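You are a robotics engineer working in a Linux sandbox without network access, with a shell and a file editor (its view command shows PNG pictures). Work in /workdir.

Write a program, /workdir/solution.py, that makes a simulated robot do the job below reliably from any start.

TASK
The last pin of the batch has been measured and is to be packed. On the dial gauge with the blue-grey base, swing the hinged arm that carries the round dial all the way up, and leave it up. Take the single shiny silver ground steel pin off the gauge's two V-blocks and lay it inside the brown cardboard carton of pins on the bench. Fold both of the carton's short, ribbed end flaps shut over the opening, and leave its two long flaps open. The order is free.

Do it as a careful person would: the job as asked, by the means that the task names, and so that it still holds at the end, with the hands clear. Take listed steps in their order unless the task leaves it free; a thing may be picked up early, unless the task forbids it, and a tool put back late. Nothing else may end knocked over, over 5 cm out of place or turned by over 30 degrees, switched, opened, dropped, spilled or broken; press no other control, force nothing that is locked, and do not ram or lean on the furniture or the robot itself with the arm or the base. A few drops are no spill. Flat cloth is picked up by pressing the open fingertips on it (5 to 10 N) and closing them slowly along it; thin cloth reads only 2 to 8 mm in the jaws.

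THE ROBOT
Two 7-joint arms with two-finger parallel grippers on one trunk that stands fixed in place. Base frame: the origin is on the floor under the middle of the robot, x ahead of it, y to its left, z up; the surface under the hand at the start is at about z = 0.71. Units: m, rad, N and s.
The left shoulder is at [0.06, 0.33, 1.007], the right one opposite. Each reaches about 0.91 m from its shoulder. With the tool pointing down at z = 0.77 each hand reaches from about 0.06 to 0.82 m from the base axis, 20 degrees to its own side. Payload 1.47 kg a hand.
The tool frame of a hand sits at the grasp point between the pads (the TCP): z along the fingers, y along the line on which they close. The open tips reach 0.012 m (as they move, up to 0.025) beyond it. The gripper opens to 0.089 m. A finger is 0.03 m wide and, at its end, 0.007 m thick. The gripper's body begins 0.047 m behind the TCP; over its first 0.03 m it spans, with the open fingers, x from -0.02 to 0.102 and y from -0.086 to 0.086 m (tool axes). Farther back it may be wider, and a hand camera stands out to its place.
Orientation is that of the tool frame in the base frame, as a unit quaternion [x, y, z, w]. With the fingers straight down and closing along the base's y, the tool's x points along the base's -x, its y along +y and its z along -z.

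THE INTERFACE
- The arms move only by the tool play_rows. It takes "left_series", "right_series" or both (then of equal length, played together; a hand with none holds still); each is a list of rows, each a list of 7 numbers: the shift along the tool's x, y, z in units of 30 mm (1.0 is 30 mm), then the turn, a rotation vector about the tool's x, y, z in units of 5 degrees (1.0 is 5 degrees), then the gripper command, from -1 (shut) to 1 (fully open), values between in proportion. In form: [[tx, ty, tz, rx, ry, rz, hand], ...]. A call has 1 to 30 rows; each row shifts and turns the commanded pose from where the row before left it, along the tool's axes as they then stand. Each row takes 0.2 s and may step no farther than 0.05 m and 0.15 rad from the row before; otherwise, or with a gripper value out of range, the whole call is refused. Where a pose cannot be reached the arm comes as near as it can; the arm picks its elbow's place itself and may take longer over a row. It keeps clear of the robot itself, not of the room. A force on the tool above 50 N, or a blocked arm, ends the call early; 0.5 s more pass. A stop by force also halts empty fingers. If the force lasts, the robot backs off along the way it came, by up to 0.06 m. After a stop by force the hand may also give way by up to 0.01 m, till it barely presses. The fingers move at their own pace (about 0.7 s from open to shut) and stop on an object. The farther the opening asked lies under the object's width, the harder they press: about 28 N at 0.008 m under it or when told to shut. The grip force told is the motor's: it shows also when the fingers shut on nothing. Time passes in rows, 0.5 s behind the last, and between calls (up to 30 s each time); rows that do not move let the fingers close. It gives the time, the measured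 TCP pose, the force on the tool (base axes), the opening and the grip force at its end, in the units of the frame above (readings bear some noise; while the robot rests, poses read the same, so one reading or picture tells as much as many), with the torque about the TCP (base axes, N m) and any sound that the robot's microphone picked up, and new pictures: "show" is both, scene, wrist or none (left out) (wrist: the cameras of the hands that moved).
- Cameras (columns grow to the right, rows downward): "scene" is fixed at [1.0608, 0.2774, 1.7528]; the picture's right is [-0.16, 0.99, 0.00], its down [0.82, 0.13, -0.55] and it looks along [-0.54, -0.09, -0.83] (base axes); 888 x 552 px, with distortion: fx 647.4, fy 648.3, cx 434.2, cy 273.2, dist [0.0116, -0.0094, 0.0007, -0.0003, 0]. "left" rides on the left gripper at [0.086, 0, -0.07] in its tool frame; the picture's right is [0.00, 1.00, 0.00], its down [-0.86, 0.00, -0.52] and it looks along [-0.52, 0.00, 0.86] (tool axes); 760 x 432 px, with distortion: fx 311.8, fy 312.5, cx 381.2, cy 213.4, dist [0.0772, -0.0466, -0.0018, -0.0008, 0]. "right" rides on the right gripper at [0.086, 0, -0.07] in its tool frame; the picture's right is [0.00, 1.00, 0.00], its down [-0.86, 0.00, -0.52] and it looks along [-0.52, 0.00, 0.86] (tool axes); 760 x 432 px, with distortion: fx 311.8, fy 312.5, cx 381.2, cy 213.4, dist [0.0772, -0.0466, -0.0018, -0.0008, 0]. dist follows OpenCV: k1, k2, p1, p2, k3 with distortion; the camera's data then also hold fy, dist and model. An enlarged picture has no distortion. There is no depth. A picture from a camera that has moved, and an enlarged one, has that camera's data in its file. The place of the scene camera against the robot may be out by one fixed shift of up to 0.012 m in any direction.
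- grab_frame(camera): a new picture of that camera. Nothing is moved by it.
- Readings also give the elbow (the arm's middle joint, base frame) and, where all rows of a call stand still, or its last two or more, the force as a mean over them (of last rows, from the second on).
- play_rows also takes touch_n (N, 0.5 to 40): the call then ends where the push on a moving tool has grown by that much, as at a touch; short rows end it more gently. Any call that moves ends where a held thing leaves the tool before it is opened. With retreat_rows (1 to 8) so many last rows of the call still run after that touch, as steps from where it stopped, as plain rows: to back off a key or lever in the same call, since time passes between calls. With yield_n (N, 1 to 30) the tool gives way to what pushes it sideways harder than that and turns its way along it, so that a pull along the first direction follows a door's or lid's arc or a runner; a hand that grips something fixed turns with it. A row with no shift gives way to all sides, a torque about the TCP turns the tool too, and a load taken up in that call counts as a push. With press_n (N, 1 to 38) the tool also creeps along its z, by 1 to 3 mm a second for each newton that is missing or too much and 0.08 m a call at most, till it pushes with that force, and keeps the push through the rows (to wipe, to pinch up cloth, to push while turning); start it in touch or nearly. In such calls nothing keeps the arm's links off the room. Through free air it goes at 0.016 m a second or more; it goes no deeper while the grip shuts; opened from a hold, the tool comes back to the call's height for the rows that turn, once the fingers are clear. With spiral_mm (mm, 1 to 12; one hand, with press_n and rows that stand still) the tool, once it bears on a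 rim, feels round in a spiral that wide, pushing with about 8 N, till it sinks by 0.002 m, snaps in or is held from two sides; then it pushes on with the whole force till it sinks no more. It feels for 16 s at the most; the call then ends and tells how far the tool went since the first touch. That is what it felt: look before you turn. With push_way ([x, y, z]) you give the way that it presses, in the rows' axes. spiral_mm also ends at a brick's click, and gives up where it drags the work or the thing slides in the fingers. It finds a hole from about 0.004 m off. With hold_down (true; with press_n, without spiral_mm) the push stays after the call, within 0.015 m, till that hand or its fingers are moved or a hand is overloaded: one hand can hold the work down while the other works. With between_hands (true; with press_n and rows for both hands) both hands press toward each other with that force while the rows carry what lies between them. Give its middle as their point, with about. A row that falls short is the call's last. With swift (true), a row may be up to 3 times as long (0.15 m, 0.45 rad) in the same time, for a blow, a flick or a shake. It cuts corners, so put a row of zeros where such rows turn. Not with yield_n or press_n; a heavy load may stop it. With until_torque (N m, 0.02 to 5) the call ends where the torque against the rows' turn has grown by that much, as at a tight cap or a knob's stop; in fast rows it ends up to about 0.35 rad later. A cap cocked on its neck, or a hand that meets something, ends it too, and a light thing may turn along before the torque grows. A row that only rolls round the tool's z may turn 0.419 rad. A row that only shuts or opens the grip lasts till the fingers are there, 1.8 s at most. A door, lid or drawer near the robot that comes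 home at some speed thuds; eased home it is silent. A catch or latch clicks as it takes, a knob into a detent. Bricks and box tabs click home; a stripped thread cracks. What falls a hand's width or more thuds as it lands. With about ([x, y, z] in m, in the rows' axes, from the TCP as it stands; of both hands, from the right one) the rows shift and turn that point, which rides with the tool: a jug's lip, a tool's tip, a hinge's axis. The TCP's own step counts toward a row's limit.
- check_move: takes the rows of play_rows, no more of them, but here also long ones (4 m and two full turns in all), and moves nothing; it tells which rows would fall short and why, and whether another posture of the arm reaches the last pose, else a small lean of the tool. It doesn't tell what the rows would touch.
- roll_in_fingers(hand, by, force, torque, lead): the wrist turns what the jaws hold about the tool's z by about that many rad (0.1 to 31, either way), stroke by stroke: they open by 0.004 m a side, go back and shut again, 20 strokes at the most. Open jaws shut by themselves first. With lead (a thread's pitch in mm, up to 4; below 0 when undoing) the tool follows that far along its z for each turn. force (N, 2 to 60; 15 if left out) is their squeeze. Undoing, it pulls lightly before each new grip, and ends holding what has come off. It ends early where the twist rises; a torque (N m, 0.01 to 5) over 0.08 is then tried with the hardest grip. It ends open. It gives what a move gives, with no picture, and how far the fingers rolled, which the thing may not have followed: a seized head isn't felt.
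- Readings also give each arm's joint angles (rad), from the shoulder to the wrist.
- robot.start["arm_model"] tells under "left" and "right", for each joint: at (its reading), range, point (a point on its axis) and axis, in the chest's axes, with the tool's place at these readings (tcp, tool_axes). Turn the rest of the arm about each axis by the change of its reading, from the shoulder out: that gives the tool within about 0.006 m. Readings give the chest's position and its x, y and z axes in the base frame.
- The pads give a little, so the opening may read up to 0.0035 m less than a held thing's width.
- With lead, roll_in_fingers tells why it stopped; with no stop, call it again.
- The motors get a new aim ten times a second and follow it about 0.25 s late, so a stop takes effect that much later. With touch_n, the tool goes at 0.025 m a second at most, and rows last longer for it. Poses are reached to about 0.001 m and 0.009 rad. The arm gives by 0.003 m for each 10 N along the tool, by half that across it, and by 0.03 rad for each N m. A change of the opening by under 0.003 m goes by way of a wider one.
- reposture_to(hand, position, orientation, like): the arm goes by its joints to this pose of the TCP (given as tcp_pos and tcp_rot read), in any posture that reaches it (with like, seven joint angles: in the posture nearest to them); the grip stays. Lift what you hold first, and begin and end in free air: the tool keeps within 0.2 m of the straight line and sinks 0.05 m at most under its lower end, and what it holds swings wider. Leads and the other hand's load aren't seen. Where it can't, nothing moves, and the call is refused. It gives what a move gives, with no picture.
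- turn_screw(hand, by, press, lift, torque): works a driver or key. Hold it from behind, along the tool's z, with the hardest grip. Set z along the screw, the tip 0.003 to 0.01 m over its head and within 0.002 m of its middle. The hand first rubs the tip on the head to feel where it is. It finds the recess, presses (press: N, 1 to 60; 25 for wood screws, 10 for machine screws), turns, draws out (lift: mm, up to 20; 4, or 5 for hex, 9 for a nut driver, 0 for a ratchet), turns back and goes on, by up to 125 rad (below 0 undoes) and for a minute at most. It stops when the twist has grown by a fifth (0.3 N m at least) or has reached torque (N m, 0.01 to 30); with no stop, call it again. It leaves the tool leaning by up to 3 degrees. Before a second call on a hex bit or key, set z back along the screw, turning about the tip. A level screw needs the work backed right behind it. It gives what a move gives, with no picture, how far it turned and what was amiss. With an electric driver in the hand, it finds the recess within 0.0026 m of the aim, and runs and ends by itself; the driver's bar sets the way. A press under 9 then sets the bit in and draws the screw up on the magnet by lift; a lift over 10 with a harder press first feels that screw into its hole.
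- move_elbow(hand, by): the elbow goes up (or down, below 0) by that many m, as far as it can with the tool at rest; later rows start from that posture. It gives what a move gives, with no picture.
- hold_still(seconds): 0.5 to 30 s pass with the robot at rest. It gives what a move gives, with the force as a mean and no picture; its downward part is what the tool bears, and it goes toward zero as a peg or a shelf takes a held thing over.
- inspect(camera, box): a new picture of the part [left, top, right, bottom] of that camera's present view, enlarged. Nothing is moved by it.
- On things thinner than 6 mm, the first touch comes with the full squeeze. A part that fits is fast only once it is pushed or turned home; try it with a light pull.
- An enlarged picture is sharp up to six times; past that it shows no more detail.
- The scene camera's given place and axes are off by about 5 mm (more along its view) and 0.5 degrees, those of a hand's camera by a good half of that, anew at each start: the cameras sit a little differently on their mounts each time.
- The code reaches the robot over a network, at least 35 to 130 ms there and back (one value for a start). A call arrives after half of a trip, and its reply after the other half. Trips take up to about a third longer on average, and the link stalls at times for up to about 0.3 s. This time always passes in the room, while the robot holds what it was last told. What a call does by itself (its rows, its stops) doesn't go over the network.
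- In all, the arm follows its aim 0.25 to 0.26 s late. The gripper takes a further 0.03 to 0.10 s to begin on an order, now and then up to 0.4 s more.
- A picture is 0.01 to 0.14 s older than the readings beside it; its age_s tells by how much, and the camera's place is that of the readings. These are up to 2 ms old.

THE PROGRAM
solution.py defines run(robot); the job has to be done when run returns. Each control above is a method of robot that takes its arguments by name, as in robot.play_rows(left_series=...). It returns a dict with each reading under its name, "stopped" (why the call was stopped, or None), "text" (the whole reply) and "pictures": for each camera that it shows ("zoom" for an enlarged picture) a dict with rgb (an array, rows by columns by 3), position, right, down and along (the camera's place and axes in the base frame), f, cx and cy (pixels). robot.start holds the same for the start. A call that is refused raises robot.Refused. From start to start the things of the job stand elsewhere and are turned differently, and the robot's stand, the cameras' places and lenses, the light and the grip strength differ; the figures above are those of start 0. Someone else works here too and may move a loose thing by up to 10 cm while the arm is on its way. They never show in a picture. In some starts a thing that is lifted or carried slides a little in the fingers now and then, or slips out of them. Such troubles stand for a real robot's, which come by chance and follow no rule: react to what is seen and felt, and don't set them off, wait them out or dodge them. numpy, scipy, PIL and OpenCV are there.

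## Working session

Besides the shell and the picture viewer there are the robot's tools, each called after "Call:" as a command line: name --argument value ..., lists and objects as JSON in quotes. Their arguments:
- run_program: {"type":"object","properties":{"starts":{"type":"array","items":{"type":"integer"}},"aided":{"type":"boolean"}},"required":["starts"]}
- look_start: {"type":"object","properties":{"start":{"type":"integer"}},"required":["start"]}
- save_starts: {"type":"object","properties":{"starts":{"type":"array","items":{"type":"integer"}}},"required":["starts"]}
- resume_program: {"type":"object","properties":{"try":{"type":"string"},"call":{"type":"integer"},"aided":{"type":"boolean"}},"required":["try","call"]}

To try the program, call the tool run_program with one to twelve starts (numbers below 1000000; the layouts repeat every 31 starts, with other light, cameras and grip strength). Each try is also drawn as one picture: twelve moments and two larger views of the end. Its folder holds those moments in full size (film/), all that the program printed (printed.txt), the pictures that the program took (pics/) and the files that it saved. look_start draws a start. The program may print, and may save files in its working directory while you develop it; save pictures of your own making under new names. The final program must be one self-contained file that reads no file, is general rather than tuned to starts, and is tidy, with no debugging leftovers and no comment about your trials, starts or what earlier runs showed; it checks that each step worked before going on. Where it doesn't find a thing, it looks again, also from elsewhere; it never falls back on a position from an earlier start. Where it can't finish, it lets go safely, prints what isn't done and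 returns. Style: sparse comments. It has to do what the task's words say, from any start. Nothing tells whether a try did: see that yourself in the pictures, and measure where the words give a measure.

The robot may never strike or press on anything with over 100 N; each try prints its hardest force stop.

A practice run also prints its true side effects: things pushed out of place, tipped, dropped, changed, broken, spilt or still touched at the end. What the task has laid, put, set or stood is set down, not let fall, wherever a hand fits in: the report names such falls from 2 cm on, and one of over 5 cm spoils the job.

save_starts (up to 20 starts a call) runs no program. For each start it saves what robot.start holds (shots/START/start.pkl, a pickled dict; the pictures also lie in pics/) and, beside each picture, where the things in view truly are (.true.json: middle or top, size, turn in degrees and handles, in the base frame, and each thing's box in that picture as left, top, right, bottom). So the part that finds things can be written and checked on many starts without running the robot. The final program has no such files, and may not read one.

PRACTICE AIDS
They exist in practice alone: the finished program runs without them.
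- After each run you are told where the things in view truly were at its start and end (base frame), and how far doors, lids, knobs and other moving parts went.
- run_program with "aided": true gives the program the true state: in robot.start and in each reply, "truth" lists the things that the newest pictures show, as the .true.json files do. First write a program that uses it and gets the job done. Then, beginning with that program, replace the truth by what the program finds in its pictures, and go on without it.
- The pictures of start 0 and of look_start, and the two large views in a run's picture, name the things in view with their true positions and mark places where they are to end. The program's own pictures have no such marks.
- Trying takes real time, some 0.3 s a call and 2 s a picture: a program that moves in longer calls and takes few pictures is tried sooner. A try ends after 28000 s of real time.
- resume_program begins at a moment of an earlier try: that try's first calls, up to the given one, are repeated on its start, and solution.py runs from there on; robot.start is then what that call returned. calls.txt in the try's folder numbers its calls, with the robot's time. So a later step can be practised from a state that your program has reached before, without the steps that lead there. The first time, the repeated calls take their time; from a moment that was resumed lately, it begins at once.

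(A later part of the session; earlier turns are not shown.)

```bash
cd /workdir; sed -n 85,150p src/b_hand.py; cat src/d_view.py src/e_find.py
```

```text
    def read(self, name):
        return np.array(self.readings[f'{self.side}_{name}'])

    def pose(self):
        return self.read('tcp_pos'), Rotation.from_quat(self.read('tcp_rot')).as_matrix()

    def width(self):
        return float(self.read('gripper_width'))

    def grips_pin(self):
        return self.grip < -0.9 and abs(self.width() - 2 * PIN_R) < 0.004

    def look(self):
        return View(self.robot.grab_frame(camera=self.side)['pictures'][self.side], self)

    def note(self, reply, aim):
        self.readings.update(reply)
        lost = reply['stopped'] or 'commanded pose is now' in reply['text'] or not self.is_at(aim, 0.008)
        self.aim = self.pose() if lost else aim
        return reply['stopped']

    def is_at(self, pose, within=0.004):
        p, R = self.pose()
        return np.linalg.norm(p - pose[0]) < within and np.linalg.norm(rotvec(R.T @ pose[1])) < 10 * within

    def follow(self, way, step=0.03, angle=0.12, **guard):
        """Moves through the poses; returns why it stopped early, or None."""
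        poses = subdivide([self.aim, *way], step, angle)
        rows = [[*(a[1].T @ (b[0] - a[0]) / 0.03).tolist(), *(np.degrees(rotvec(a[1].T @ b[1])) / 5).tolist(),
                 self.grip] for a, b in zip(poses, poses[1:])]
        for i in range(0, len(rows), 30):
            part = rows[i:i + 30]
            aim = poses[i + len(part)]
            stopped = self.note(self.robot.play_rows(**{f'{self.side}_series': part}, **guard), aim)
            if stopped or self.aim is not aim:
                return stopped or 'fell short'
        return None

    def move(self, way, **options):
        stopped = self.follow(way, **options)
        if stopped:
            raise Trouble(f'the {self.side} hand did not get through ({stopped})')

    def retrace(self, way):
        """Goes back from where the hand stands on a way to its beginning."""
        poses = subdivide(way, 0.008, 0.04)
        nearest = int(np.argmin([np.linalg.norm(p - self.aim[0]) for p, _ in poses]))
        self.follow(poses[:nearest + 1][::-1])

    def shift(self, by, **options):
        return self.follow([(self.aim[0] + by, self.aim[1])], **options)

    def set_opening(self, opening):
        self.grip = float(np.clip(2 * opening / self.FULL - 1, -1, 1))
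        self.follow([self.aim])

    def rest(self):
        self.note(self.robot.hold_still(seconds=0.8), self.aim)

    def rise(self):
        p, R = self.aim
        if p[2] < TRAVEL_Z - 0.01:
            heights = np.arange(p[2] + 0.04, TRAVEL_Z + 0.04, 0.04).clip(max=TRAVEL_Z)
            self.move([self.kin.eased((np.r_[p[:2], z], R), self.kin.STRETCH) for z in heights])

    def travel(self, way):


# ---------------------------------------------------------------- pictures

class View:
    """A picture with its camera. Colours are log ratios, taken relative to the bench in that picture."""

    def __init__(self, picture, hand=None):
        self.hand = hand
        self.given = np.array(picture['position'], float), \
            Rotation.from_matrix(np.column_stack([picture[k] for k in ('right', 'down', 'along')])).as_matrix()
        self.focal = np.array([picture['f'], picture.get('fy', picture['f'])])
        self.middle = np.array([picture['cx'], picture['cy']])
        self.dist = np.array(picture.get('dist', np.zeros(5)), float)
        self.correct(np.zeros(6) if hand is None or hand.camera_fix is None else hand.camera_fix)
        rgb = np.log(cv2.GaussianBlur(np.asarray(picture['rgb'], np.float32), (0, 0), 0.7) + 4)
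        self.size = np.array(rgb.shape[1::-1])
        self.open = self.unblocked()
        maps = rgb[..., 2] - rgb[..., 0], rgb[..., 1] - (rgb[..., 0] + rgb[..., 2]) / 2, rgb.mean(2)
        grey = self.open * (maps[0] > np.percentile(maps[0][self.open > 0], 75) - 0.33)
        bench = box_points([0.40, -0.4, BENCH_Z], [0.90, 0.8, BENCH_Z + 1e-4], 0.015)
        bench = bench[self.sample(np.float32(grey), bench) > 0.99]
        self.blue, self.green, self.light = (
            m - mode(self.sample(m, bench) if len(bench) > 200 else m[grey > 0]) for m in maps)

    def paintwork(self):
        """How much each pixel looks like the gauge's blue-grey paint."""
        return ramp(self.blue, 0.07, 0.17) * ramp(self.blue, 0.46, 0.34) * ramp(np.abs(self.green), 0.08, 0.04) \
            * ramp(self.light, 0.65, 0.4) * self.open

    def card(self):
        """How much each pixel looks like brown card."""
        return ramp(self.blue, -0.13, -0.29) * ramp(np.abs(self.green + 0.12 * self.blue), 0.10, 0.06) * self.open

    def correct(self, fix):
        p, R = self.given
        self.position, self.R = p + R @ fix[:3], R @ cv2.Rodrigues(np.array(fix[3:]))[0]

    def unblocked(self):
        """Where the hand's own fingers do not hide the view."""
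        mask = np.ones(self.size[::-1], np.uint8)
        if self.hand:
            p, R = self.hand.pose()
            for (lo, hi), side in itertools.product(list(zip(*gripper_boxes(self.hand.width())[:2]))[:4], (1, -1)):
                corners = box_points(lo - 0.003, hi + 0.003, 0.01) * [1, side, 1]
                paint(mask, self.project(p + corners @ R.T), 0)
            if self.hand.held:
                paint(mask, self.project(pin_in_world(self.hand.held, (p, R)).cloud()), 0)
                mask = cv2.erode(mask, np.ones((9, 9)))
        return mask

    def project(self, points):
        c = (np.asarray(points, float) - self.position) @ self.R
        x, y = np.moveaxis(c[..., :2] / np.maximum(c[..., 2:], 1e-3), -1, 0)
        k1, k2, p1, p2, k3 = self.dist
        r = np.minimum(x * x + y * y, 2.2)
        bent = x * k + 2 * p1 * x * y + p2 * (r + 2 * x * x), y * k + p1 * (r + 2 * y * y) + 2 * p2 * x * y
        return np.stack(bent, -1) * self.focal + self.middle

    def sample(self, image, points):
        return pixels(image, self.project(points))

    def sees(self, points):
        return self.sample(self.open.astype(np.float32), points) > 0.99


def pixels(image, uv):
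    """The image at these places, zero outside it."""
    uv = np.clip(uv, -5, 5000).astype(np.float32)
    rows = uv.reshape(-1, uv.shape[-2], 2)
    return cv2.remap(image, rows, None, cv2.INTER_LINEAR).reshape(uv.shape[:-1])


def paint(image, uv, value):
    """Fills the convex hull of these places."""
    hull = cv2.convexHull(np.rint(np.clip(uv, -3000, 3000) * 16).astype(np.int32))
    cv2.fillConvexPoly(image, hull, value, shift=4)


def mode(values):
    """The middle of the densest third of the values."""
    v = np.sort(values, axis=None)
    n = len(v) // 3
    return v[np.argmin(v[n:] - v[:len(v) - n]) + n // 2]


def ramp(values, a, b):
    return np.clip((values - a) / (b - a), 0, 1)


# ---------------------------------------------------------------- fitting models to pictures

Edges = namedtuple('Edges', 'weights normals found tried')
Fit = namedtuple('Fit', 'values camera_fix share')
CAMERA_SPREAD = np.repeat([0.003, 0.005], 3)


def covered(view, solids, grow=0):
    image = np.zeros(view.size[::-1], np.float32)
    for solid in solids:
        paint(image, view.project(solid), 1)
    return cv2.dilate(image, np.ones((2 * grow + 1,) * 2))


def outline(view, solids, spacing):
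    """Places along the outlines of convex solids as weights of their corners, and each one's outward normal."""
    corners, first, weights, ahead = np.vstack(solids), 0, [], []
    unit_weights = np.eye(len(corners))
    for solid in solids:
        hull = first + cv2.convexHull(view.project(solid).astype(np.float32), returnPoints=False).ravel()
        first += len(solid)
        for a, b in zip(hull, np.roll(hull, -1)):
            count = int(np.linalg.norm(corners[b] - corners[a]) / spacing)
            for t in (np.arange(count) + 1) / (count + 1):
                weights.append((1 - t) * unit_weights[a] + t * unit_weights[b])
                ahead.append(0.01 * (corners[b] - corners[a]))
    weights = np.array(weights)
    tangents = view.project(weights @ corners + ahead) - view.project(weights @ corners) + 1e-9
    return weights, unit(tangents[:, ::-1] * [1, -1])


def match_edges(view, signal, solids, hiding, reach, spacing):
    """Looks across the outline of the solids for the place where the signal steps down."""
    weights, normals = outline(view, solids, spacing)
    uv = view.project(weights @ np.vstack(solids))
    steps = np.arange(-reach - 3, reach + 3.1, 0.5)
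    lines = uv[:, None] + steps[:, None] * normals[:, None]
    free = pixels(view.open * (1 - covered(view, hiding, 1)), lines) > 0.99
    usable = free[:, np.abs(steps) < 4].all(1) & (pixels(covered(view, solids), uv + 4 * normals) < 0.01)
    profile = pixels(signal, lines)
    kernel = np.float32([[1, 1, 1, 1, 1, 0, -1, -1, -1, -1, -1]]) / 5
    drop = cv2.filter2D(profile, -1, kernel) * cv2.erode(free.astype(np.uint8), np.ones((1, 11)))
    best = 6 + np.argmax((drop * (1 - 0.3 * np.abs(steps) / reach))[:, 6:-6], axis=1)
    rows = np.arange(len(best))
    window = best[:, None] + np.arange(-4, 5)
    fall = np.maximum(-np.gradient(profile, axis=1)[rows[:, None], window], 0) ** 2 + 1e-12
    found = uv + normals * ((fall * steps[window]).sum(1) / fall.sum(1))[:, None]
    good = usable & (drop[rows, best] > 0.35)
    return Edges(weights[good], normals[good], found[good], usable.sum())


def fit_edges(views, signal_of, model, values, spread, reaches, spacing):
    """Adjusts the values until the model's outline lies on the edges in the views.

    The model gives its solids and those that hide them. A hand camera that is not calibrated yet is fitted too.
    """
    count, hands = len(values), {view.hand for view in views}
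    hand = next(iter(hands))
    mount = len(hands) == 1 and hand is not None and hand.camera_fix is None
    prior = np.r_[values, np.zeros(6 * mount)]
    spread = np.r_[spread, CAMERA_SPREAD][:len(prior)]

    def misses(x):
        now = prior + x * spread
        corners = np.vstack(model(now[:count])[0])
        for view in views * mount:
            view.correct(now[count:])
        return np.concatenate([((view.project(e.weights @ corners) - e.found) * e.normals).sum(1)
                               for view, e in zip(views, edges)])

    def costs(x):
        miss = misses(x)
        return np.r_[np.sign(miss) * np.sqrt(np.log1p((miss / max(reach / 4, 0.8)) ** 2)), x]

    x = np.zeros(len(prior))
    for view in views * mount:
        view.correct(x[count:])
    for reach in reaches:
        solids, hiding = model((prior + x * spread)[:count])
        edges = [match_edges(view, signal_of(view), solids, hiding, reach, spacing) for view in views]
        x = least_squares(costs, x, x_scale='jac', max_nfev=12).x
    confirmed = (np.abs(misses(x)) < 0.6 * reaches[-1]).sum()
    now = prior + x * spread
    return Fit(now[:count], now[count:] if mount else None, confirmed / max(sum(e.tried for e in edges), 60))


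def level_grid(lo, hi, z, step):
    x, y = np.meshgrid(np.arange(lo[0], hi[0], step), np.arange(lo[1], hi[1], step))
    return np.stack([x, y, np.full_like(x, z)], -1)


def search(grid, layers, yaws, count, apart):
    """The best (score, x, y, yaw) for a pattern on a level grid.

    Each layer is a map over the grid and the rectangles (weight, x0, x1, y0, y1) that are summed on it.
    """
    step = grid[0, 1, 0] - grid[0, 0, 0]
    size = 2 + int(max(np.hypot(max(-x0, x1), max(-y0, y1)) for _, boxes in layers for _, x0, x1, y0, y1 in boxes) / step)
    offsets = level_grid([-size * step] * 2, [(size + 0.5) * step] * 2, 0, step)
    scores = np.zeros((len(yaws), *grid.shape[:2]), np.float32)
    for score, yaw in zip(scores, yaws):
        u, v, _ = np.moveaxis(offsets @ turn(Z, yaw), -1, 0)
        for image, boxes in layers:
            kernel = sum(w * ramp(np.minimum(u - x0, x1 - u), -step / 2, step / 2)
                         * ramp(np.minimum(v - y0, y1 - v), -step / 2, step / 2) for w, x0, x1, y0, y1 in boxes)
            score += cv2.filter2D(np.float32(image), -1, np.float32(kernel * step ** 2), borderType=cv2.BORDER_CONSTANT)
    top, found = scores.max(0), []
    for _ in range(count):
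        i, j = np.unravel_index(np.argmax(top), top.shape)
        found.append((top[i, j], *grid[i, j, :2], yaws[np.argmax(scores[:, i, j])]))
        top[np.linalg.norm(grid - grid[i, j], axis=-1) < apart] = -np.inf
    return found


def evidence(views, signal_of, grid):
    """The signal summed over the views, and how many of them see each place."""
    seen = [view.sees(grid) for view in views]
    return sum(view.sample(signal_of(view), grid) * s for view, s in zip(views, seen)), sum(seen)


def around(half_x, half_y, weight):
    return weight, -half_x, half_x, -half_y, half_y


def footprint(box, margin, weight):
    lo, hi = box
    return weight, lo[0] - margin, hi[0] + margin, lo[1] - margin, hi[1] + margin


# ---------------------------------------------------------------- finding the things

WORK_AREA = [0.20, -0.95], [1.00, 0.95]


def gauge_guesses(views, lo, hi, step, yaw_step):
    """Likely gauges, best first: a painted plate of the right size with two bare blocks on it."""
    plate, blocks = (level_grid(lo, hi, Gauge.HINGE_Z + box[1][2] - 0.003, step) for box in (Gauge.PLATE, Gauge.BLOCKS[0]))
    painted, seen = evidence(views, lambda view: view.paintwork, plate)
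    layers = [(painted, [footprint(Gauge.PLATE, 0, 72), footprint(Gauge.PLATE, 0.03, -36)]),
              (seen, [footprint(Gauge.PLATE, 0, -7)]),
              (evidence(views, lambda view: view.paintwork, blocks)[0],
               [footprint(box, margin, weight) for box in Gauge.BLOCKS for margin, weight in ((0, -180), (0.006, 90))])]
    return [Gauge(*pose) for score, *pose in search(plate, layers, np.arange(-180, 180, yaw_step), 3, 0.15) if score > 0.2]


def gauge_likeness(views, gauge, angle):
    """How well the painted and the bare parts of this gauge match the views, from -1 to 1."""
    total = area = 0
    for view in views:
        plate, bare = covered(view, [gauge.plate_solid()]), covered(view, gauge.block_solids() + gauge.arm_solids(angle))
        total += (plate * view.open * (1 - 2 * bare) * (2 * view.paintwork - 1)).sum()
        area += (plate * view.open).sum()
    return total / max(area, 1)


def arm_is_up(views, gauge):
    return gauge_likeness(views, gauge, gauge.UP) > gauge_likeness(views, gauge, 0)


def fit_gauge(views, guess, hiding):
    """The best fit to the plate's outline. It starts from several places, as a pin along an edge looks like one."""
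    angle = guess.UP * arm_is_up(views, guess)
    shifts = [(0, 0, 0), (0.012, 0, 0), (-0.012, 0, 0), (0, 0.012, 0), (0, -0.012, 0)]
    fit = max((fit_edges(views, lambda view: view.paintwork,
                         lambda pose: ([Gauge(*pose).plate_solid()], Gauge(*pose).fittings(angle) + hiding),
                         guess.pose + guess.R @ shift, [0.02, 0.02, 5], (8, 4, 2.5), 0.004) for shift in shifts),
              key=lambda f: f.share)
    for view in views if fit.camera_fix is not None else []:
        view.correct(fit.camera_fix)
    return fit


def pin_maps(view, gauge, hiding):
    """How much each pixel looks like the pin's brown ends, like its bright middle, and like anything bare."""
    free = view.open * (1 - covered(view, hiding, 1))
    plate = covered(view, [gauge.plate_solid()])
    bench = (1 - cv2.dilate(plate, np.ones((5, 5)))) * (np.abs(view.blue) < 0.1) + 1e-3
    tint = view.blue - cv2.blur(np.float32(bench * np.clip(view.blue, -0.1, 0.1)), (61, 61)) / cv2.blur(np.float32(bench), (61, 61))
    brown = ramp(tint, -0.035, -0.10) * ramp(tint, -0.50, -0.36) * ramp(np.abs(view.green), 0.10, 0.06)
    bare = np.maximum(brown, cv2.erode(plate, np.ones((3, 3))) * ramp(view.blue, 0.15, 0.05))
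    bright = ramp(view.light - cv2.blur(view.light, (31, 31)), 0.05, 0.25) * (1 - brown)
    return [np.float32(free * m) for m in ((brown + bare) / 2 - 0.35, np.maximum(bare - brown / 2, bright) - 0.35, bare)]


def fit_pin(views, pin, hiding, freedom=0.001):
    """The pin fitted to its outline, and the share that was confirmed. With freedom 1 its height and tilt are too."""
    def pin_at(v):
        return Pin(np.array(v[:3]), heading(v[3]) * np.cos(v[4]) + Z * np.sin(v[4]))
    values = [*pin.centre, np.degrees(np.arctan2(pin.axis[1], pin.axis[0])), np.arcsin(pin.axis[2])]
    fit = fit_edges(views, lambda view: -view.blue / 0.2, lambda v: ([pin_at(v).solid()], hiding),
                    values, [0.005, 0.005, 0.01 * freedom, 3, 0.15 * freedom], (5, 3, 2.5), 0.002)
    return pin_at(fit.values), fit.share


def find_pin(views, gauge, hiding, near, extent, heights):
    """The pin near a place, its axis at one of these heights; or None."""
    maps, options = [pin_maps(view, gauge, hiding) for view in views], []
    weight, half = 1 / (0.65 * 0.008 * PIN_LEN * len(views)), PIN_LEN / 2
    patterns = ([around(half, 0.004, weight), around(0.023, 0.004, -weight)], [around(0.023, 0.004, weight)],
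                [around(half + 0.012, 0.014, -0.4 * weight), around(half + 0.002, 0.008, 0.4 * weight)])
    for z in heights:
        grid = level_grid(near[:2] - extent - half, near[:2] + extent + half, z, 0.002)
        layers = [(sum(view.sample(m[k], grid) for view, m in zip(views, maps)), p) for k, p in enumerate(patterns)]
        options.append((*search(grid, layers, np.arange(0, 180, 2.0), 1, 0)[0], z))
    score, x, y, yaw, z = max(options)
    (pin, share), (leaning, leaning_share) = (fit_pin(views, Pin(np.array([x, y, z]), heading(yaw)), hiding, freedom)
                                              for freedom in (0.001, 1))
    if leaning_share > share + 0.08:
        pin, share = leaning, leaning_share
    return pin if score > 0.2 and share > 0.35 else None


def fit_carton(views, carton, reaches=(16, 8, 4), slack=3):
    """The carton fitted to its outline, and the share of the outline that was confirmed."""
    fit = fit_edges(views, lambda view: view.card, lambda v: (Carton(*v[:3], v[3:]).solids(), []),
                    np.r_[carton.pose, carton.angles], [0.03, 0.03, 10] + [slack] * 4, reaches, 0.008)
    return Carton(*fit.values[:3], fit.values[3:]), fit.share


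def find_carton(views, angles):
    """The best fit for a carton with its flaps at about these angles anywhere on the bench."""
    grid = level_grid(*WORK_AREA, 0.83, 0.01)
    card, seen = evidence(views, lambda view: view.card, grid)
    back, front = (0.145 + 0.1 * np.clip(-np.cos(np.radians(a)), 0, 1) for a in angles[:2])
    body = [(12, -back, front, -0.08, 0.08), around(0.146, 0.115, 12), around(0.146, 0.08, -12)]
    clear = [(-8, -back - 0.06, front + 0.06, -0.17, 0.17), (8, -back, front, -0.08, 0.08),
             around(0.146, 0.17, 8), around(0.146, 0.08, -8)]
    places = search(grid, [(card - 0.4 * seen, body), (card - 0.2 * seen, clear)], np.arange(0, 360, 6.0), 2, 0.1)
    return max((fit_carton(views, Carton(x, y, yaw + flip, angles), (24, 12, 6, 4), 1)
                for _, x, y, yaw in places for flip in (0, 180)), key=lambda f: f[1])


def flap_angle(views, carton, i):
    """The angle at which a short flap best accounts for card outside the carton or over the striped pins in it."""
    angles = np.arange(0, 190, 3.0)
    scores = np.zeros(len(angles))
    body, *flaps = carton.solids()
    del flaps[i]
    for view in views:
        free = view.open * (1 - covered(view, flaps, 2))
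        outside = 1 - covered(view, [body], 2)
        pins = covered(view, [carton.level(carton.FILL_Z)]) * covered(view, [carton.level(carton.RIM_Z)])
        high, low = (cv2.morphologyEx(view.light, op, np.ones((13, 13))) for op in (cv2.MORPH_CLOSE, cv2.MORPH_OPEN))
        smooth = ramp(high - low, 0.45, 0.25)
        gain = free * (outside * (view.card - 0.4) + pins * (smooth - 0.5))
        scores += [(gain * covered(view, [carton.flap_corners(i, a)])).sum() for a in angles]
    return angles[np.argmax(scores)]


def read_carton(views, known):
    """The carton at or near its known place, with its short flaps measured; and the share that was confirmed."""
    carton, share = fit_carton(views, known)
    if share < 0.8:
        turned = fit_carton(views, Carton(*known.pose + [0, 0, 180], known.angles), (24, 12, 6, 4))
        carton, share = max((carton, share), turned, find_carton(views, known.angles), key=lambda f: f[1])
    if len(views) > 1:
        fit_carton(views, carton, (4,))
        angles = [flap_angle(views, carton, i) for i in Carton.SHORT_FLAPS]
        if np.abs(angles - carton.angles[:2]).max() > 10:
            other, other_share = fit_carton(views, Carton(*carton.pose, np.r_[angles, carton.angles[2:]]))
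            if other_share > share - 0.05:
                return other, other_share
    return carton, share


def pin_lies_in(views, carton):
    """Whether a pin lies lengthwise across the stripes that the others make."""
    grid = level_grid(0.012 - carton.HALF, carton.HALF - 0.012, carton.FILL_Z + PIN_R, 0.002)
    scores = []
    for view in views:
        darkest = cv2.erode(view.sample(view.light, carton.world(grid)), np.ones((1, 8)))
        unbroken = ramp(darkest - np.percentile(darkest, 35), 0.3, 0.8)
        pattern = [around(0.07, 0.003, 1190), around(0.07, 0.016, -600), around(0.07, 0.009, 600)]
        scores.append(search(grid, [(unbroken, pattern)], np.arange(-40, 41, 2.0), 1, 0)[0][0])
    return max(scores) > 0.65


def bench_spots(views, gauge, carton):
    """Places for the pin on the bench beside the gauge, as (how cluttered, centre, axis)."""
    spots, side = [], np.sign(gauge.local(carton.centre)[1])
    patch = level_grid([-0.095, -0.04], [0.095, 0.04], -PIN_R, 0.005) @ gauge.R.T

    def clutter(view):
        return np.maximum(ramp(np.abs(view.light), 0.2, 0.45), ramp(np.abs(view.blue), 0.04, 0.1))
    maps = {view: clutter(view) for view in views}
    for x, y in itertools.product(np.arange(-0.05, 0.1, 0.025), np.arange(0.15, 0.40, 0.025)):
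        centre = flat(gauge.fixed([x, side * y, 0])) + (BENCH_Z + PIN_R) * Z
        total, seen = evidence(views, maps.get, centre + patch)
        spots.append((np.mean((total + 0.2) / (seen + 0.2)), centre, gauge.R[:, 0]))
    return spots
```

```bash
cd /workdir; cat src/f_job.py; cat dev/trace.py; cat dev/summ.sh
```

```text
# ---------------------------------------------------------------- the job

SHUT = 13


class Job:
    def __init__(self, robot):
        self.robot, readings = robot, dict(robot.start)
        self.hands = [Hand(robot, side, readings) for side in ('left', 'right')]
        hands = {hand.side: hand for hand in self.hands}
        self.overview = [View(picture, hands.get(name)) for name, picture in robot.start['pictures'].items()]
        self.gauge = self.carton = self.pin = self.doubted_pin = self.pin_left_at = None
        self.arm_angle, self.packed = 0.0, False
        self.failed_lays, self.failed_folds = 0, []

    # ---- looking

    def use(self, hand):
        for other in self.hands:
            if other is not hand:
                other.park()
        hand.rise()
        return hand

    def carrier(self):
        return next((hand for hand in self.hands if hand.held), None)

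    def looker(self, target):
        """The hand to look at a place with, its fingers out of the way."""
        hand = self.use(self.carrier() or min(self.hands, key=lambda h: np.linalg.norm(h.kin.shoulder - target)))
        if not hand.held and hand.grip < 1:
            hand.set_opening(hand.FULL)
        return hand

    def views_from(self, hand, poses):
        views = []
        for pose in poses:
            hand.travel([pose])
            views.append(hand.look())
        return views

    def close_views(self, target):
        hand = self.looker(target)
        return self.views_from(hand, [viewpoint(hand, target, TRAVEL_Z, roll, 5) for roll in (-85, 0, 85)])

    def scene_view(self):
        return View(self.robot.grab_frame(camera='scene')['pictures']['scene'])

    def survey(self):
        views = []
        for y in (0.6, 0.25, -0.1, -0.5):
            target = np.array([0.58, y, BENCH_Z])
            hand = self.looker(target)
            views += self.views_from(hand, [viewpoint(hand, target, 1.15, 0, 14)])
        hand.park()
        return views + [self.scene_view()]

    def carton_views(self):
        """Views from above, with the carton's length across the picture."""
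        middle, (along, across, _) = self.carton.centre + 0.8 * Z, self.carton.R.T
        hand = self.looker(middle)
        out = hand.kin.outward(middle)
        roll = np.degrees(np.arctan(np.cross(out, across)[2] / (out @ across + 1e-9)))
        shifts = (0,) if hand.held else (-0.08, 0.08)
        poses = [viewpoint(hand, middle, 1.12, roll, 12, shift * along) for shift in shifts]
        return self.views_from(hand, sorted(poses, key=lambda pose: np.linalg.norm(pose[0] - hand.aim[0])))

    def look_at_carton(self):
        """Measures the carton and its flaps, following it where it has been moved."""
        for attempt in range(4):
            views = self.carton_views()
            carton, share = read_carton(views, self.carton)
            if share > 0.6 and np.linalg.norm(carton.centre - self.carton.centre) < 0.06 \
                    and abs(carton.R[:, 0] @ self.carton.R[:, 0]) > 0.9:
                self.carton = carton
                return views
            if share > 0.5:
                self.carton = carton
            elif attempt < 3:
                self.carton = find_carton(self.survey(), self.carton.angles)[0]
        raise Trouble('the carton was not found')

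    def check_carton(self, hand):
        carton, share = fit_carton([hand.look()], self.carton)
        if share < 0.45 or carton.offset(self.carton) > 0.016:
            raise Trouble('the carton is not where it was')

    def look_at_gauge(self, guess):
        """Measures the gauge, its arm and a pin near it, and calibrates the camera. Tells whether it was there."""
        near = guess.middle()
        views = self.close_views(near)
        for gauge in gauge_guesses(views, near[:2] - 0.22, near[:2] + 0.22, 0.003, 3.0)[:1]:
            pin, loose = None, not self.packed and not self.carrier()
            for _ in range(1 + loose):
                fit = fit_gauge(views, gauge, [pin.solid()] if pin else [])
                gauge = Gauge(*fit.values)
                angle = gauge.UP * arm_is_up(views, gauge)
                pin = self.spot_pin(views, gauge, angle, gauge.middle(), 0.16) if loose else None
            if fit.share > 0.7:
                self.gauge, self.arm_angle, self.pin = gauge, angle, pin
                if fit.camera_fix is not None:
                    views[0].hand.camera_fix = fit.camera_fix
                return True
        return False

    def spot_pin(self, views, gauge, angle, near, extent):
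        heights = [BENCH_Z + PIN_R] + gauge.pin_heights(angle)
        return find_pin(views, gauge, gauge.fittings(angle) + self.carton.solids(), near, extent, heights)

    def look_for_pin(self, place, extent):
        self.pin = self.spot_pin(self.close_views(place), self.gauge, self.arm_angle, place, extent)

    def check_pin(self, hand, pin):
        """A pin that the close views have twice put at the same place is trusted."""
        seen, share = fit_pin([hand.look()], pin, self.gauge.fittings(self.arm_angle))
        moved = share < 0.5 or pin.offset(seen) > (0.009 if hand.camera_fix is None else 0.004)
        if moved and pin.offset(self.doubted_pin) > 0.003:
            self.doubted_pin = pin
            raise Trouble('the pin is not where it was')

    def search_pin(self):
        """Looks where the pin was last, then in the carton, then all over the bench."""
        last = self.gauge.middle() if self.pin_left_at is None else self.pin_left_at
        places = sorted(level_grid([0.55, -0.5], [0.8, 0.8], 0.73, 0.24).reshape(-1, 3),
                        key=lambda place: np.linalg.norm(flat(place - last)))
        for n, place in enumerate([flat(last) + 0.73 * Z] + places):
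            self.look_for_pin(place, 0.18)
            if self.pin and np.linalg.norm(flat(self.pin.centre - place)) > 0.08:
                self.look_for_pin(self.pin.centre, 0.03)
            if self.pin:
                return
            if n == 0 and pin_lies_in(self.look_at_carton(), self.carton):
                self.packed = True
                return
        raise Trouble('the pin was not found')

    def get_bearings(self):
        views, self.overview = self.overview or self.survey(), None
        self.carton = find_carton(views, Carton.OPEN)[0]
        self.look_at_carton()
        if not any(map(self.look_at_gauge, gauge_guesses(views, *WORK_AREA, 0.008, 10.0))):
            raise Trouble('the gauge was not found')

    # ---- the gauge's arm

    def pin_goes_first(self):
        """Whether the pin lies on the arm, or is clearly easier to grip while the arm is down."""
        if self.pin is None or self.arm_angle:
            return False
        if self.pin.centre[2] > self.gauge.HINGE_Z:
            return True
        down, up = (self.grasp_with_arm_at(angle) for angle in (0.0, self.gauge.UP))
        return down is not None and (up is None or down.score > up.score + 0.004)

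    def raise_arm(self):
        if not self.arm_angle:
            others = np.vstack([self.carton.cloud()] + ([self.pin.cloud()] if self.pin else []))
            self.swing(plan_swing(self.hands, self.gauge, others))
        if not self.look_at_gauge(self.gauge) or not self.arm_angle:
            raise Trouble('the gauge arm is not seen to be up')

    def swing(self, plan):
        """The arm falls back if it is let go early, so it is led all the way to its stop."""
        hand, top = self.use(plan.hand), self.gauge.UP
        arc = [plan.arc(angle) for angle in np.arange(0, top - 3, 4.0)]
        hand.set_opening(plan.opening)
        hand.travel(plan.approach + arc[::6])
        hand.move(plan.approach[1:-2])
        hand.move(plan.approach[-2:], step=0.006, touch_n=8)
        hand.set_opening(plan.squeeze)
        if hand.width() > plan.squeeze + 0.002:
            if hand.follow(arc[1:]):
                hand.retrace(arc)
            else:
                hand.follow([plan.arc(angle) for angle in np.arange(top - 3, top + 3.1)], touch_n=6)
        hand.set_opening(plan.opening)
        hand.shift(-0.05 * hand.aim[1][:, 2], step=0.012)

    # ---- the pin

    def grasp_with_arm_at(self, angle):
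        cloud = [self.gauge.cloud(angle), self.carton.cloud()]
        if self.pin.centre[2] < self.gauge.pin_heights(angle)[0] - 0.004:
            cloud.append(self.gauge.plate_cloud())
        return plan_grasp(self.hands, self.pin, np.vstack(cloud), self.gauge, self.carton)

    def pack_pin(self):
        """Takes the pin up and lays it in the carton, by way of the bench where the other hand is needed."""
        for _ in range(3):
            if not self.carrier():
                if self.pin is None:
                    self.search_pin()
                if self.packed:
                    return
                self.pick()
            hand = self.carrier()
            if self.failed_lays < 2 and plan_packing(hand, hand.held, self.carton):
                self.look_at_carton()
                way = plan_packing(hand, hand.held, self.carton)
                if way:
                    return self.lay_in_carton(hand, way)
            self.set_down(hand)
        raise Trouble('no hand gets the pin into the carton')

    def pick(self):
        grasp, pin = self.grasp_with_arm_at(self.arm_angle), self.pin
        self.pin_left_at, self.pin = pin.centre, None
        if grasp is None:
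            raise Trouble('there is no room to grip the pin')
        hand, (p, R) = self.use(grasp.hand), grasp.approach[-1]
        hand.set_opening(grasp.opening)
        hand.travel(grasp.approach + grasp.strokes[:1] + grasp.escape)
        hand.move(grasp.approach[1:-3], touch_n=8)
        self.check_pin(hand, pin)
        hand.move(grasp.approach[-3:-1], step=0.005, touch_n=5)
        self.close_on(hand, (p, R))
        for stroke in grasp.strokes:
            stopped = hand.follow([stroke], step=0.005, touch_n=8)
            hand.set_opening(grasp.opening)
            if stopped:
                raise Trouble('the pin caught on something')
            self.close_on(hand, (p, R))
        hand.held = grasp.held
        if hand.follow(grasp.escape[:2], step=0.005, angle=0.04, touch_n=10) or hand.follow(grasp.escape[2:], step=0.015):
            if hand.grips_pin():
                hand.retrace([(p, R)] + grasp.escape)
                self.let_go(hand)
            raise Trouble('the pin did not come up')

    def close_on(self, hand, pose):
        grip = hand.grip
        if hand.follow([pose], step=0.005, touch_n=5) and not hand.is_at(pose, 0.003):
            raise Trouble('the fingers met something on the way to the pin')
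        hand.set_opening(0)
        if not hand.grips_pin():
            hand.set_opening((grip + 1) / 2 * hand.FULL)
            raise Trouble('the fingers did not close on the pin')

    def let_go(self, hand):
        self.pin_left_at, hand.held = pin_in_world(hand.held, hand.pose()).centre, None
        hand.set_opening(0.020)
        hand.shift(0.03 * Z, step=0.008)

    def lower(self, hand, way):
        """Lowers the pin till it bears at about the planned height, then lets go and withdraws."""
        p, R = way[-2]
        early = hand.follow(way[1:-2] + [(p + 0.02 * Z, R)], step=0.005, touch_n=4)
        bears = not early and hand.follow(way[-1:], step=0.003, touch_n=3)
        if not hand.grips_pin():
            raise Trouble('the pin left the fingers')
        if not bears:
            hand.retrace(way)
            raise Trouble('the pin did not come to rest where it should')
        self.let_go(hand)
        hand.move(way[-3::-1])

    def lay_in_carton(self, hand, way):
        hand.travel(way)
        self.check_carton(hand)
        self.failed_lays += 1
        self.lower(hand, way)
        self.packed = pin_lies_in(self.look_at_carton(), self.carton)
        if not self.packed:
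            raise Trouble('the pin is not seen in the carton')

    def set_down(self, hand):
        beside = self.gauge.middle() + 0.2 * unit(flat(self.carton.centre - self.gauge.middle()))
        views = self.views_from(self.use(hand), [viewpoint(hand, beside, 1.05, 0, 20)]) + [self.scene_view()]
        cloud = np.vstack([self.gauge.cloud(self.arm_angle), self.gauge.plate_cloud(), self.carton.cloud()])
        way = plan_setting_down(hand, self.hands, bench_spots(views, self.gauge, self.carton), cloud)
        hand.travel(way)
        self.lower(hand, way)
        self.failed_lays = 0

    # ---- the flaps

    def open_short_flaps(self):
        return [i for i in Carton.SHORT_FLAPS if self.carton.angles[i] > SHUT]

    def fold_flaps(self):
        for i in self.open_short_flaps():
            others = np.vstack([self.gauge.cloud(self.arm_angle), trunk_cloud()])
            self.fold(i, plan_fold(self.hands, self.carton, i, others, self.failed_folds))
            self.look_at_carton()
        if self.open_short_flaps():
            raise Trouble('a short flap is still open')

    def fold(self, i, plan):
        hand = self.use(plan.hand)
        hand.set_opening(0)
        hand.travel(plan.approach + plan.sweep)
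        self.check_carton(hand)
        self.failed_folds.append(plan.key)
        p, R = plan.approach[-1]
        stopped = hand.follow(plan.approach[1:-1], step=0.005, touch_n=4)
        if not stopped and hand.follow([(p, R)], step=0.005, touch_n=4):
            stopped = hand.follow([(flat(p) + (hand.pose()[0][2] + 0.003) * Z, R)], step=0.005, touch_n=4)
        if stopped:
            hand.retrace(plan.approach)
            raise Trouble('something is in the way under the flap')
        hand.move(plan.sweep, step=0.005, touch_n=6)
        if not hand.shift(-0.010 * Z, step=0.002, touch_n=3):
            hand.shift(-0.015 * Z, step=0.0005, touch_n=3)
        self.carton.angles[i] = 0
        hand.shift(0.03 * Z, step=0.015)

    # ---- the whole

    def back_off(self):
        """Brings the hands up into free air and notes whether the pin has left the fingers."""
        for hand in self.hands:
            hand.rest()
            if hand.held and not hand.grips_pin():
                self.pin_left_at, hand.held = pin_in_world(hand.held, hand.pose()).centre, None
            if hand.aim[0][2] < TRAVEL_Z - 0.01 and not hand.held:
                hand.shift(-0.03 * hand.aim[1][:, 2], step=0.01)
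            hand.rise()

    def attempt(self, step, tries, before_retry=None):
        for n in range(tries):
            try:
                if n:
                    self.back_off()
                    if before_retry:
                        before_retry()
                step()
                return True
            except (Trouble, self.robot.Refused) as trouble:
                print(f'Trouble: {trouble}.')
        return False

    def do(self):
        if not self.attempt(self.get_bearings, 3):
            return
        if self.pin_goes_first():
            self.attempt(self.pack_pin, 8)
            self.attempt(self.raise_arm, 3)
        else:
            self.attempt(self.raise_arm, 3)
            self.attempt(self.pack_pin, 8)
        if self.packed:
            self.attempt(self.fold_flaps, 6, self.look_at_carton)
        if self.arm_angle and self.look_at_gauge(self.gauge) and not self.arm_angle:
            self.attempt(self.raise_arm, 2)

    def withdraw(self):
        self.back_off()
        if self.carrier():
            self.set_down(self.carrier())
        for hand in self.hands:
            hand.park()

    def left_undone(self):
        flaps_open = self.carton is None or self.open_short_flaps()
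        return ['raising the gauge arm'] * (not self.arm_angle) + ['packing the pin'] * (not self.packed) \
            + ['folding the short flaps'] * bool(flaps_open)


def run(robot):
    job = Job(robot)
    job.attempt(job.do, 1)
    job.attempt(job.withdraw, 3)
    undone = job.left_undone()
    print(f'Not done: {", ".join(undone)}.' if undone else 'Done: arm up, pin packed, short flaps shut.')


# ---- dev tracing
import pickle, traceback, time as _t
_OUT, _REC = [], []
_say = print
def _log(*a): _OUT.append(' '.join(map(str, a)))
def print(*a): _log(*a); _say(*a)
def _fmt(v):
    if isinstance(v, Carton): return f'Carton({v.pose.round(4)} {v.angles.round()})'
    if isinstance(v, Gauge): return f'Gauge({v.pose.round(4)})'
    if isinstance(v, Pin): return f'Pin({v.centre.round(4)} yaw {np.degrees(np.arctan2(v.axis[1], v.axis[0])):.1f} tilt {np.degrees(np.arcsin(v.axis[2])):.1f})'
    if isinstance(v, Fit): return f'Fit({v.values.round(4)} share {v.share:.2f})'
    if isinstance(v, Grasp): return f'Grasp({v.hand.side} w{v.opening} strokes {len(v.strokes)} held {v.held.centre.round(3)} score {v.score:.4f})'
    if isinstance(v, Fold): return f'Fold{v.key}'
    if isinstance(v, Swing): return f'Swing({v.hand.side} {v.opening})'
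    if isinstance(v, (tuple, list)) and len(v) < 4: return '(' + ', '.join(map(_fmt, v)) + ')'
    if isinstance(v, (tuple, list)): return f'[{len(v)}]'
    if isinstance(v, float): return f'{v:.3f}'
    return str(v)[:100] if not isinstance(v, View) else 'view'
_depth = [0]
def _wrap(f, name, enter):
    def g(*a, **k):
        if enter: _log('  ' * _depth[0] + f'{name} @{len(_REC)}')
        _depth[0] += 1
        try: r = f(*a, **k)
        finally: _depth[0] -= 1
        if not enter: _log('  ' * _depth[0] + f'{name} -> {_fmt(r)}')
        return r
    return g
for _n in 'fit_gauge find_pin find_carton read_carton flap_angle pin_lies_in plan_grasp plan_fold plan_swing'.split():
    globals()[_n] = _wrap(globals()[_n], _n, False)
for _n in 'survey look_at_carton look_at_gauge search_pin swing pick lower set_down fold back_off withdraw'.split():
    setattr(Job, _n, _wrap(getattr(Job, _n), _n, True))
_fc = fit_carton
def _cc(self, hand, f=Job.check_carton):
    global fit_carton
    fit_carton = _wrap(_fc, 'check_carton', False)
    try: f(self, hand)
    finally: fit_carton = _fc
Job.check_carton = _cc
_fp = fit_pin
def _cp(self, hand, pin, f=Job.check_pin):
    global fit_pin
    fit_pin = _wrap(_fp, 'check_pin', False)
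    try: f(self, hand, pin)
    finally: fit_pin = _fp
Job.check_pin = _cp
class _Spy:
    def __init__(s, r): s.r, s.start, s.Refused = r, r.start, r.Refused
    def __getattr__(s, n):
        def call(**k):
            rep = getattr(s.r, n)(**k)
            _REC.append((n, k, {a: b for a, b in rep.items()}))
            notes = [l for l in rep.get('text', '').split('\n') if 'heard' in l]
            if rep.get('stopped') or notes:
                side = k.get('hand') or ('left' if 'left_series' in k else 'right')
                _log('  ' * _depth[0] + f'! @{len(_REC)} t{rep.get("time_s")} {str(rep.get("stopped"))[:90]} {notes} at {rep.get(side + "_tcp_pos")} w {rep.get(side + "_gripper_width")}')
            return rep
        return call
_run = run
def run(robot):
    np.set_printoptions(precision=4, suppress=True)
    try: globals().get('_stage', _run)(_Spy(robot))
    except Exception: print(traceback.format_exc())
    _log('time', [r[2].get('time_s') for r in _REC if 'time_s' in r[2]][-1:], 'cpu %.0f' % _t.process_time())
    if not globals().get('_REPLAY'):
        open('out.txt', 'w').write('\n'.join(_OUT) + '\n'); pickle.dump((dict(robot.start), _REC), open('rec.pkl', 'wb'))
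# short summary of run dirs
for r in "$@"; do echo "== $r: $(grep -c thud $r/out.txt) thuds; $(tail -1 $r/out.txt); shares $(grep -E 'read_carton|check_carton' $r/out.txt | sed -E 's/.*\), 0?([0-9.]{3}).*/\1/' | tr '\n' ' ')"; grep -E "Trouble|Traceback|Error|Not done|survey|search_pin|set_down|None$" $r/out.txt | grep -v 'find_pin -> None' ; done
```

```bash
cd /workdir; ls runs | tail -30; cat runs/012*103*/out.txt | tail -60; cat dev/rec.py; cat dev/tplan.py; cat dev/lay.py
```

```text
009_start20
009_start24
009_start36
009_start39
009_start44
010_start0
011_start64
011_start65
011_start67
011_start68
011_start69
011_start70
011_start73
011_start74
011_start75
011_start76
011_start77
011_start83
012_start102
012_start103
012_start105
012_start109
012_start110
012_start111
012_start112
012_start114
012_start116
012_start118
012_start119
012_start97
    flap_angle -> 171.000
    flap_angle -> 177.000
  read_carton -> (Carton([  0.4986  -0.1132 173.7271] [170. 176. 134.  98.]), 0.897)
pin_lies_in -> True
plan_fold -> Fold(0, 'right', -90)
fold @61
  check_carton -> (Carton([  0.4943  -0.1139 173.8774] [168. 173. 132.  98.]), 0.867)
  ! @67 t150.1 stopped in row 5 (right hand): the force on the tool changed by as much as was asked; the  [] at [0.7111, -0.2621, 0.8302] w 0.0
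  ! @68 t151.8 stopped in row 5 (right hand): the force on the tool changed by as much as was asked; the  [] at [0.712, -0.2475, 0.8324] w 0.0
Trouble: something is in the way under the flap.
back_off @69
look_at_carton @71
    flap_angle -> 171.000
    flap_angle -> 177.000
  read_carton -> (Carton([  0.499   -0.1139 173.6943] [170. 176. 134.  98.]), 0.886)
plan_fold -> Fold(0, 'right', -90)
fold @76
  check_carton -> (Carton([  0.4947  -0.1142 173.7935] [166. 173. 132.  98.]), 0.893)
  ! @82 t180.1 stopped in row 8 (right hand): the force on the tool changed by as much as was asked; the  [] at [0.7132, -0.2488, 0.8266] w 0.0
  ! @83 t181.6 stopped in row 5 (right hand): the force on the tool changed by as much as was asked; the  [] at [0.7134, -0.2353, 0.828] w 0.0
Trouble: something is in the way under the flap.
back_off @85
look_at_carton @87
    flap_angle -> 165.000
    flap_angle -> 177.000
  read_carton -> (Carton([  0.4984  -0.1133 173.6488] [166. 176. 134.  98.]), 0.915)
plan_fold -> Fold(0, 'right', -90)
fold @92
  check_carton -> (Carton([  0.4946  -0.1139 173.9883] [163. 175. 132.  98.]), 0.901)
  ! @98 t210.6 stopped in row 11 (right hand): the force on the tool changed by as much as was asked; the [] at [0.7152, -0.2378, 0.821] w 0.0
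  ! @99 t212.1 stopped in row 3 (right hand): the force on the tool changed by as much as was asked; the  [] at [0.715, -0.2297, 0.824] w 0.0
Trouble: something is in the way under the flap.
back_off @100
look_at_carton @102
    flap_angle -> 165.000
    flap_angle -> 177.000
  read_carton -> (Carton([  0.4986  -0.1142 173.7431] [166. 176. 135.  98.]), 0.915)
plan_fold -> Fold(0, 'right', -90)
fold @107
  check_carton -> (Carton([  0.4945  -0.1137 174.0249] [163. 173. 133.  98.]), 0.904)
  ! @113 t240.4 stopped in row 11 (right hand): the force on the tool changed by as much as was asked; the [] at [0.7156, -0.2293, 0.8212] w 0.0
  ! @119 t260.8 stopped in row 15 (right hand): the force on the tool changed by as much as was asked; the ['heard: thud'] at [0.5685, -0.1223, 0.8435] w 0.0
look_at_carton @120
    flap_angle -> 0.000
    flap_angle -> 174.000
  read_carton -> (Carton([  0.499   -0.1136 173.7931] [ -0. 176. 134.  98.]), 0.895)
plan_fold -> Fold(1, 'left', -90)
fold @126
  check_carton -> (Carton([  0.4946  -0.115  173.7794] [ -0. 177. 137.  96.]), 0.846)
  ! @138 t307.4 stopped in row 17 (left hand): the force on the tool changed by as much as was asked; the  ['heard: thud'] at [0.429, -0.1054, 0.8434] w 0.0001
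look_at_carton @139
    flap_angle -> 0.000
    flap_angle -> 0.000
  read_carton -> (Carton([  0.4987  -0.114  173.8449] [  0.  -0. 137.  96.]), 0.882)
look_at_gauge @145
  fit_gauge -> Fit([ 0.5847  0.4703 -0.1731] share 1.00)
withdraw @153
  back_off @153
Done: arm up, pin packed, short flaps shut.
time [340.5] cpu 27
from data import *
def recs(pat='0[1-9][0-9]_*'): return sorted(os.path.dirname(f) for f in glob.glob(f'/workdir/runs/{pat}/rec.pkl'))
def shots(r):
    """list of dict(i, side, pose, width, pic, stage) for every picture of a traced run"""
    st,REC=pickle.load(open(r+'/rec.pkl','rb')); R=dict(st); out=[]
    marks=[(int(m.group(2)),m.group(1)) for m in re.finditer(r'(\w+) @(\d+)',open(r+'/out.txt').read())]
    for i,(n,k,rep) in enumerate(REC):
        if n=='grab_frame':
            s=k['camera']; e=dict(i=i,side=s,pic=rep['pictures'][s],stage=[m for m in marks if m[0]<=i][-1])
            if s!='scene': e.update(pose=(np.array(R[s+'_tcp_pos']),Rotation.from_quat(R[s+'_tcp_rot']).as_matrix()),width=R[s+'_gripper_width'])
            out.append(e)
        else: R.update(rep)
    return out
def stages(r,name):
    G={}
    for e in shots(r):
        if e['stage'][1]==name: G.setdefault(e['stage'][0],[]).append(e)
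    return list(G.values())
def views_of(G,fix=None):
    h=FakeHand(G[0]['pose'],G[0]['width'],fix); V=[]
    for e in G:
        h._p=e['pose']; v=View(e['pic'],h); v.rgb=e['pic']['rgb']; V.append(v)
    return V
def crop(im,uv,w,h,k=1):
    u,v=(uv*k).astype(int); u=int(np.clip(u,w*k//2,im.shape[1]-w*k//2)); v=int(np.clip(v,h*k//2,im.shape[0]-h*k//2))
    return im[v-h*k//2:v+h*k//2,u-w*k//2:u+w*k//2]
import sys,time; sys.path.insert(0,'/workdir/dev')
from lay import *
for f in ('a_geom','b_hand','c_plan'): exec(open(f'/workdir/src/{f}.py').read())
FL=1
np.set_printoptions(precision=3,suppress=True)
for s in map(int,sys.argv[1:]) if sys.argv[1:] else range(31):
    L=layout(s); d=start(s); hands=[Hand(None,h,d) for h in('left','right')]
    g=Gauge(*L['gauge']); c=Carton(L['carton'][0],L['carton'][1],np.degrees(L['carton'][2]),[170,178,136,99]); pin=Pin(*L['pin'])
    t=time.time(); o=f'{s}: '
    try:
        w=plan_swing(hands,g,c.cloud()); R=w.arc(0)[1]; o+=f'{w.hand.side[0]} {w.opening}'
    except Trouble as e: o+=str(e)
    for ang in (100,0):
        cl=np.vstack([g.cloud(ang),c.cloud()])
        if s==2 and ang: continue
        G=plan_grasp(hands,pin,cl,g,c)
        if G is None: o+=' | none'; continue
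        way=plan_packing(G.hand,G.held,c)
        o+=f' | {G.score*1000:.0f} {G.hand.side[0]} w{G.opening*1000:.0f} x{G.held.centre[0]*1000:.0f} f{len(G.strokes)} z{G.approach[-1][1][2,2]:.2f} gap{1000*clearance(cl,subdivide(G.approach,.01,.1),G.opening):.0f} e{1000*np.linalg.norm(flat(G.escape[1][0]-G.escape[0][0])):.0f} '+('RELAY' if way is None else '')
    for i in ((0,1) if FL else ()):
        try:
            F=plan_fold(hands,c,i,np.vstack([g.cloud(100),trunk_cloud()]),[]); o+=f' | {F.key[1][0]}{F.key[2]}'; c.angles[i]=0
        except Trouble as e: o+=' | '+str(e)
    print(o,f'{time.time()-t:.1f}s',flush=True)
import json,pickle,numpy as np
def layout(s):
    T={}
    for c in ['scene','left','right']:
        for t in json.load(open(f'/workdir/shots/{s}/pics/000_{c}.true.json'))['things']:
            T.setdefault(t['name']+('_top' if 'top' in t else ''),t)
    o=np.array(T['pin carton outer short flap']['pivot']); i=np.array(T['pin carton inner short flap']['pivot'])
    c=(o+i)/2; yaw=np.arctan2(*(i-o)[1::-1])
    p=T['ground steel pin']
    return dict(gauge=np.array(T['comparator arm']['pivot'][:2]+[0.]),carton=np.array([c[0],c[1],yaw]),pin=(np.array(p['centre']),np.array([np.cos(np.radians(p['yaw'])),np.sin(np.radians(p['yaw'])),0])),T=T)
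def start(s): return pickle.load(open(f'/workdir/shots/{s}/start.pkl','rb'))
if __name__=='__main__':
  for s in range(31):
    L=layout(s); c=L['carton']; T=L['T']
    u=np.array([np.cos(c[2]),np.sin(c[2])]); v=np.array([-u[1],u[0]])
    print(s,c[:2].round(3),round(np.degrees(c[2])),'L %.3f R %.3f'%(np.hypot(c[0]-.06,c[1]-.33),np.hypot(c[0]-.06,c[1]+.33)),'pin rel',(L['pin'][0][:2]-L['gauge'][:2]).round(3),'dL %.3f'%np.hypot(*(L['pin'][0][:2]-[.06,.33])),'taped v',round((np.array(T['pin carton taped flap']['pivot'][:2])-c[:2])@v,3),'c-g',(c[:2]-L['gauge'][:2]).round(2))
```

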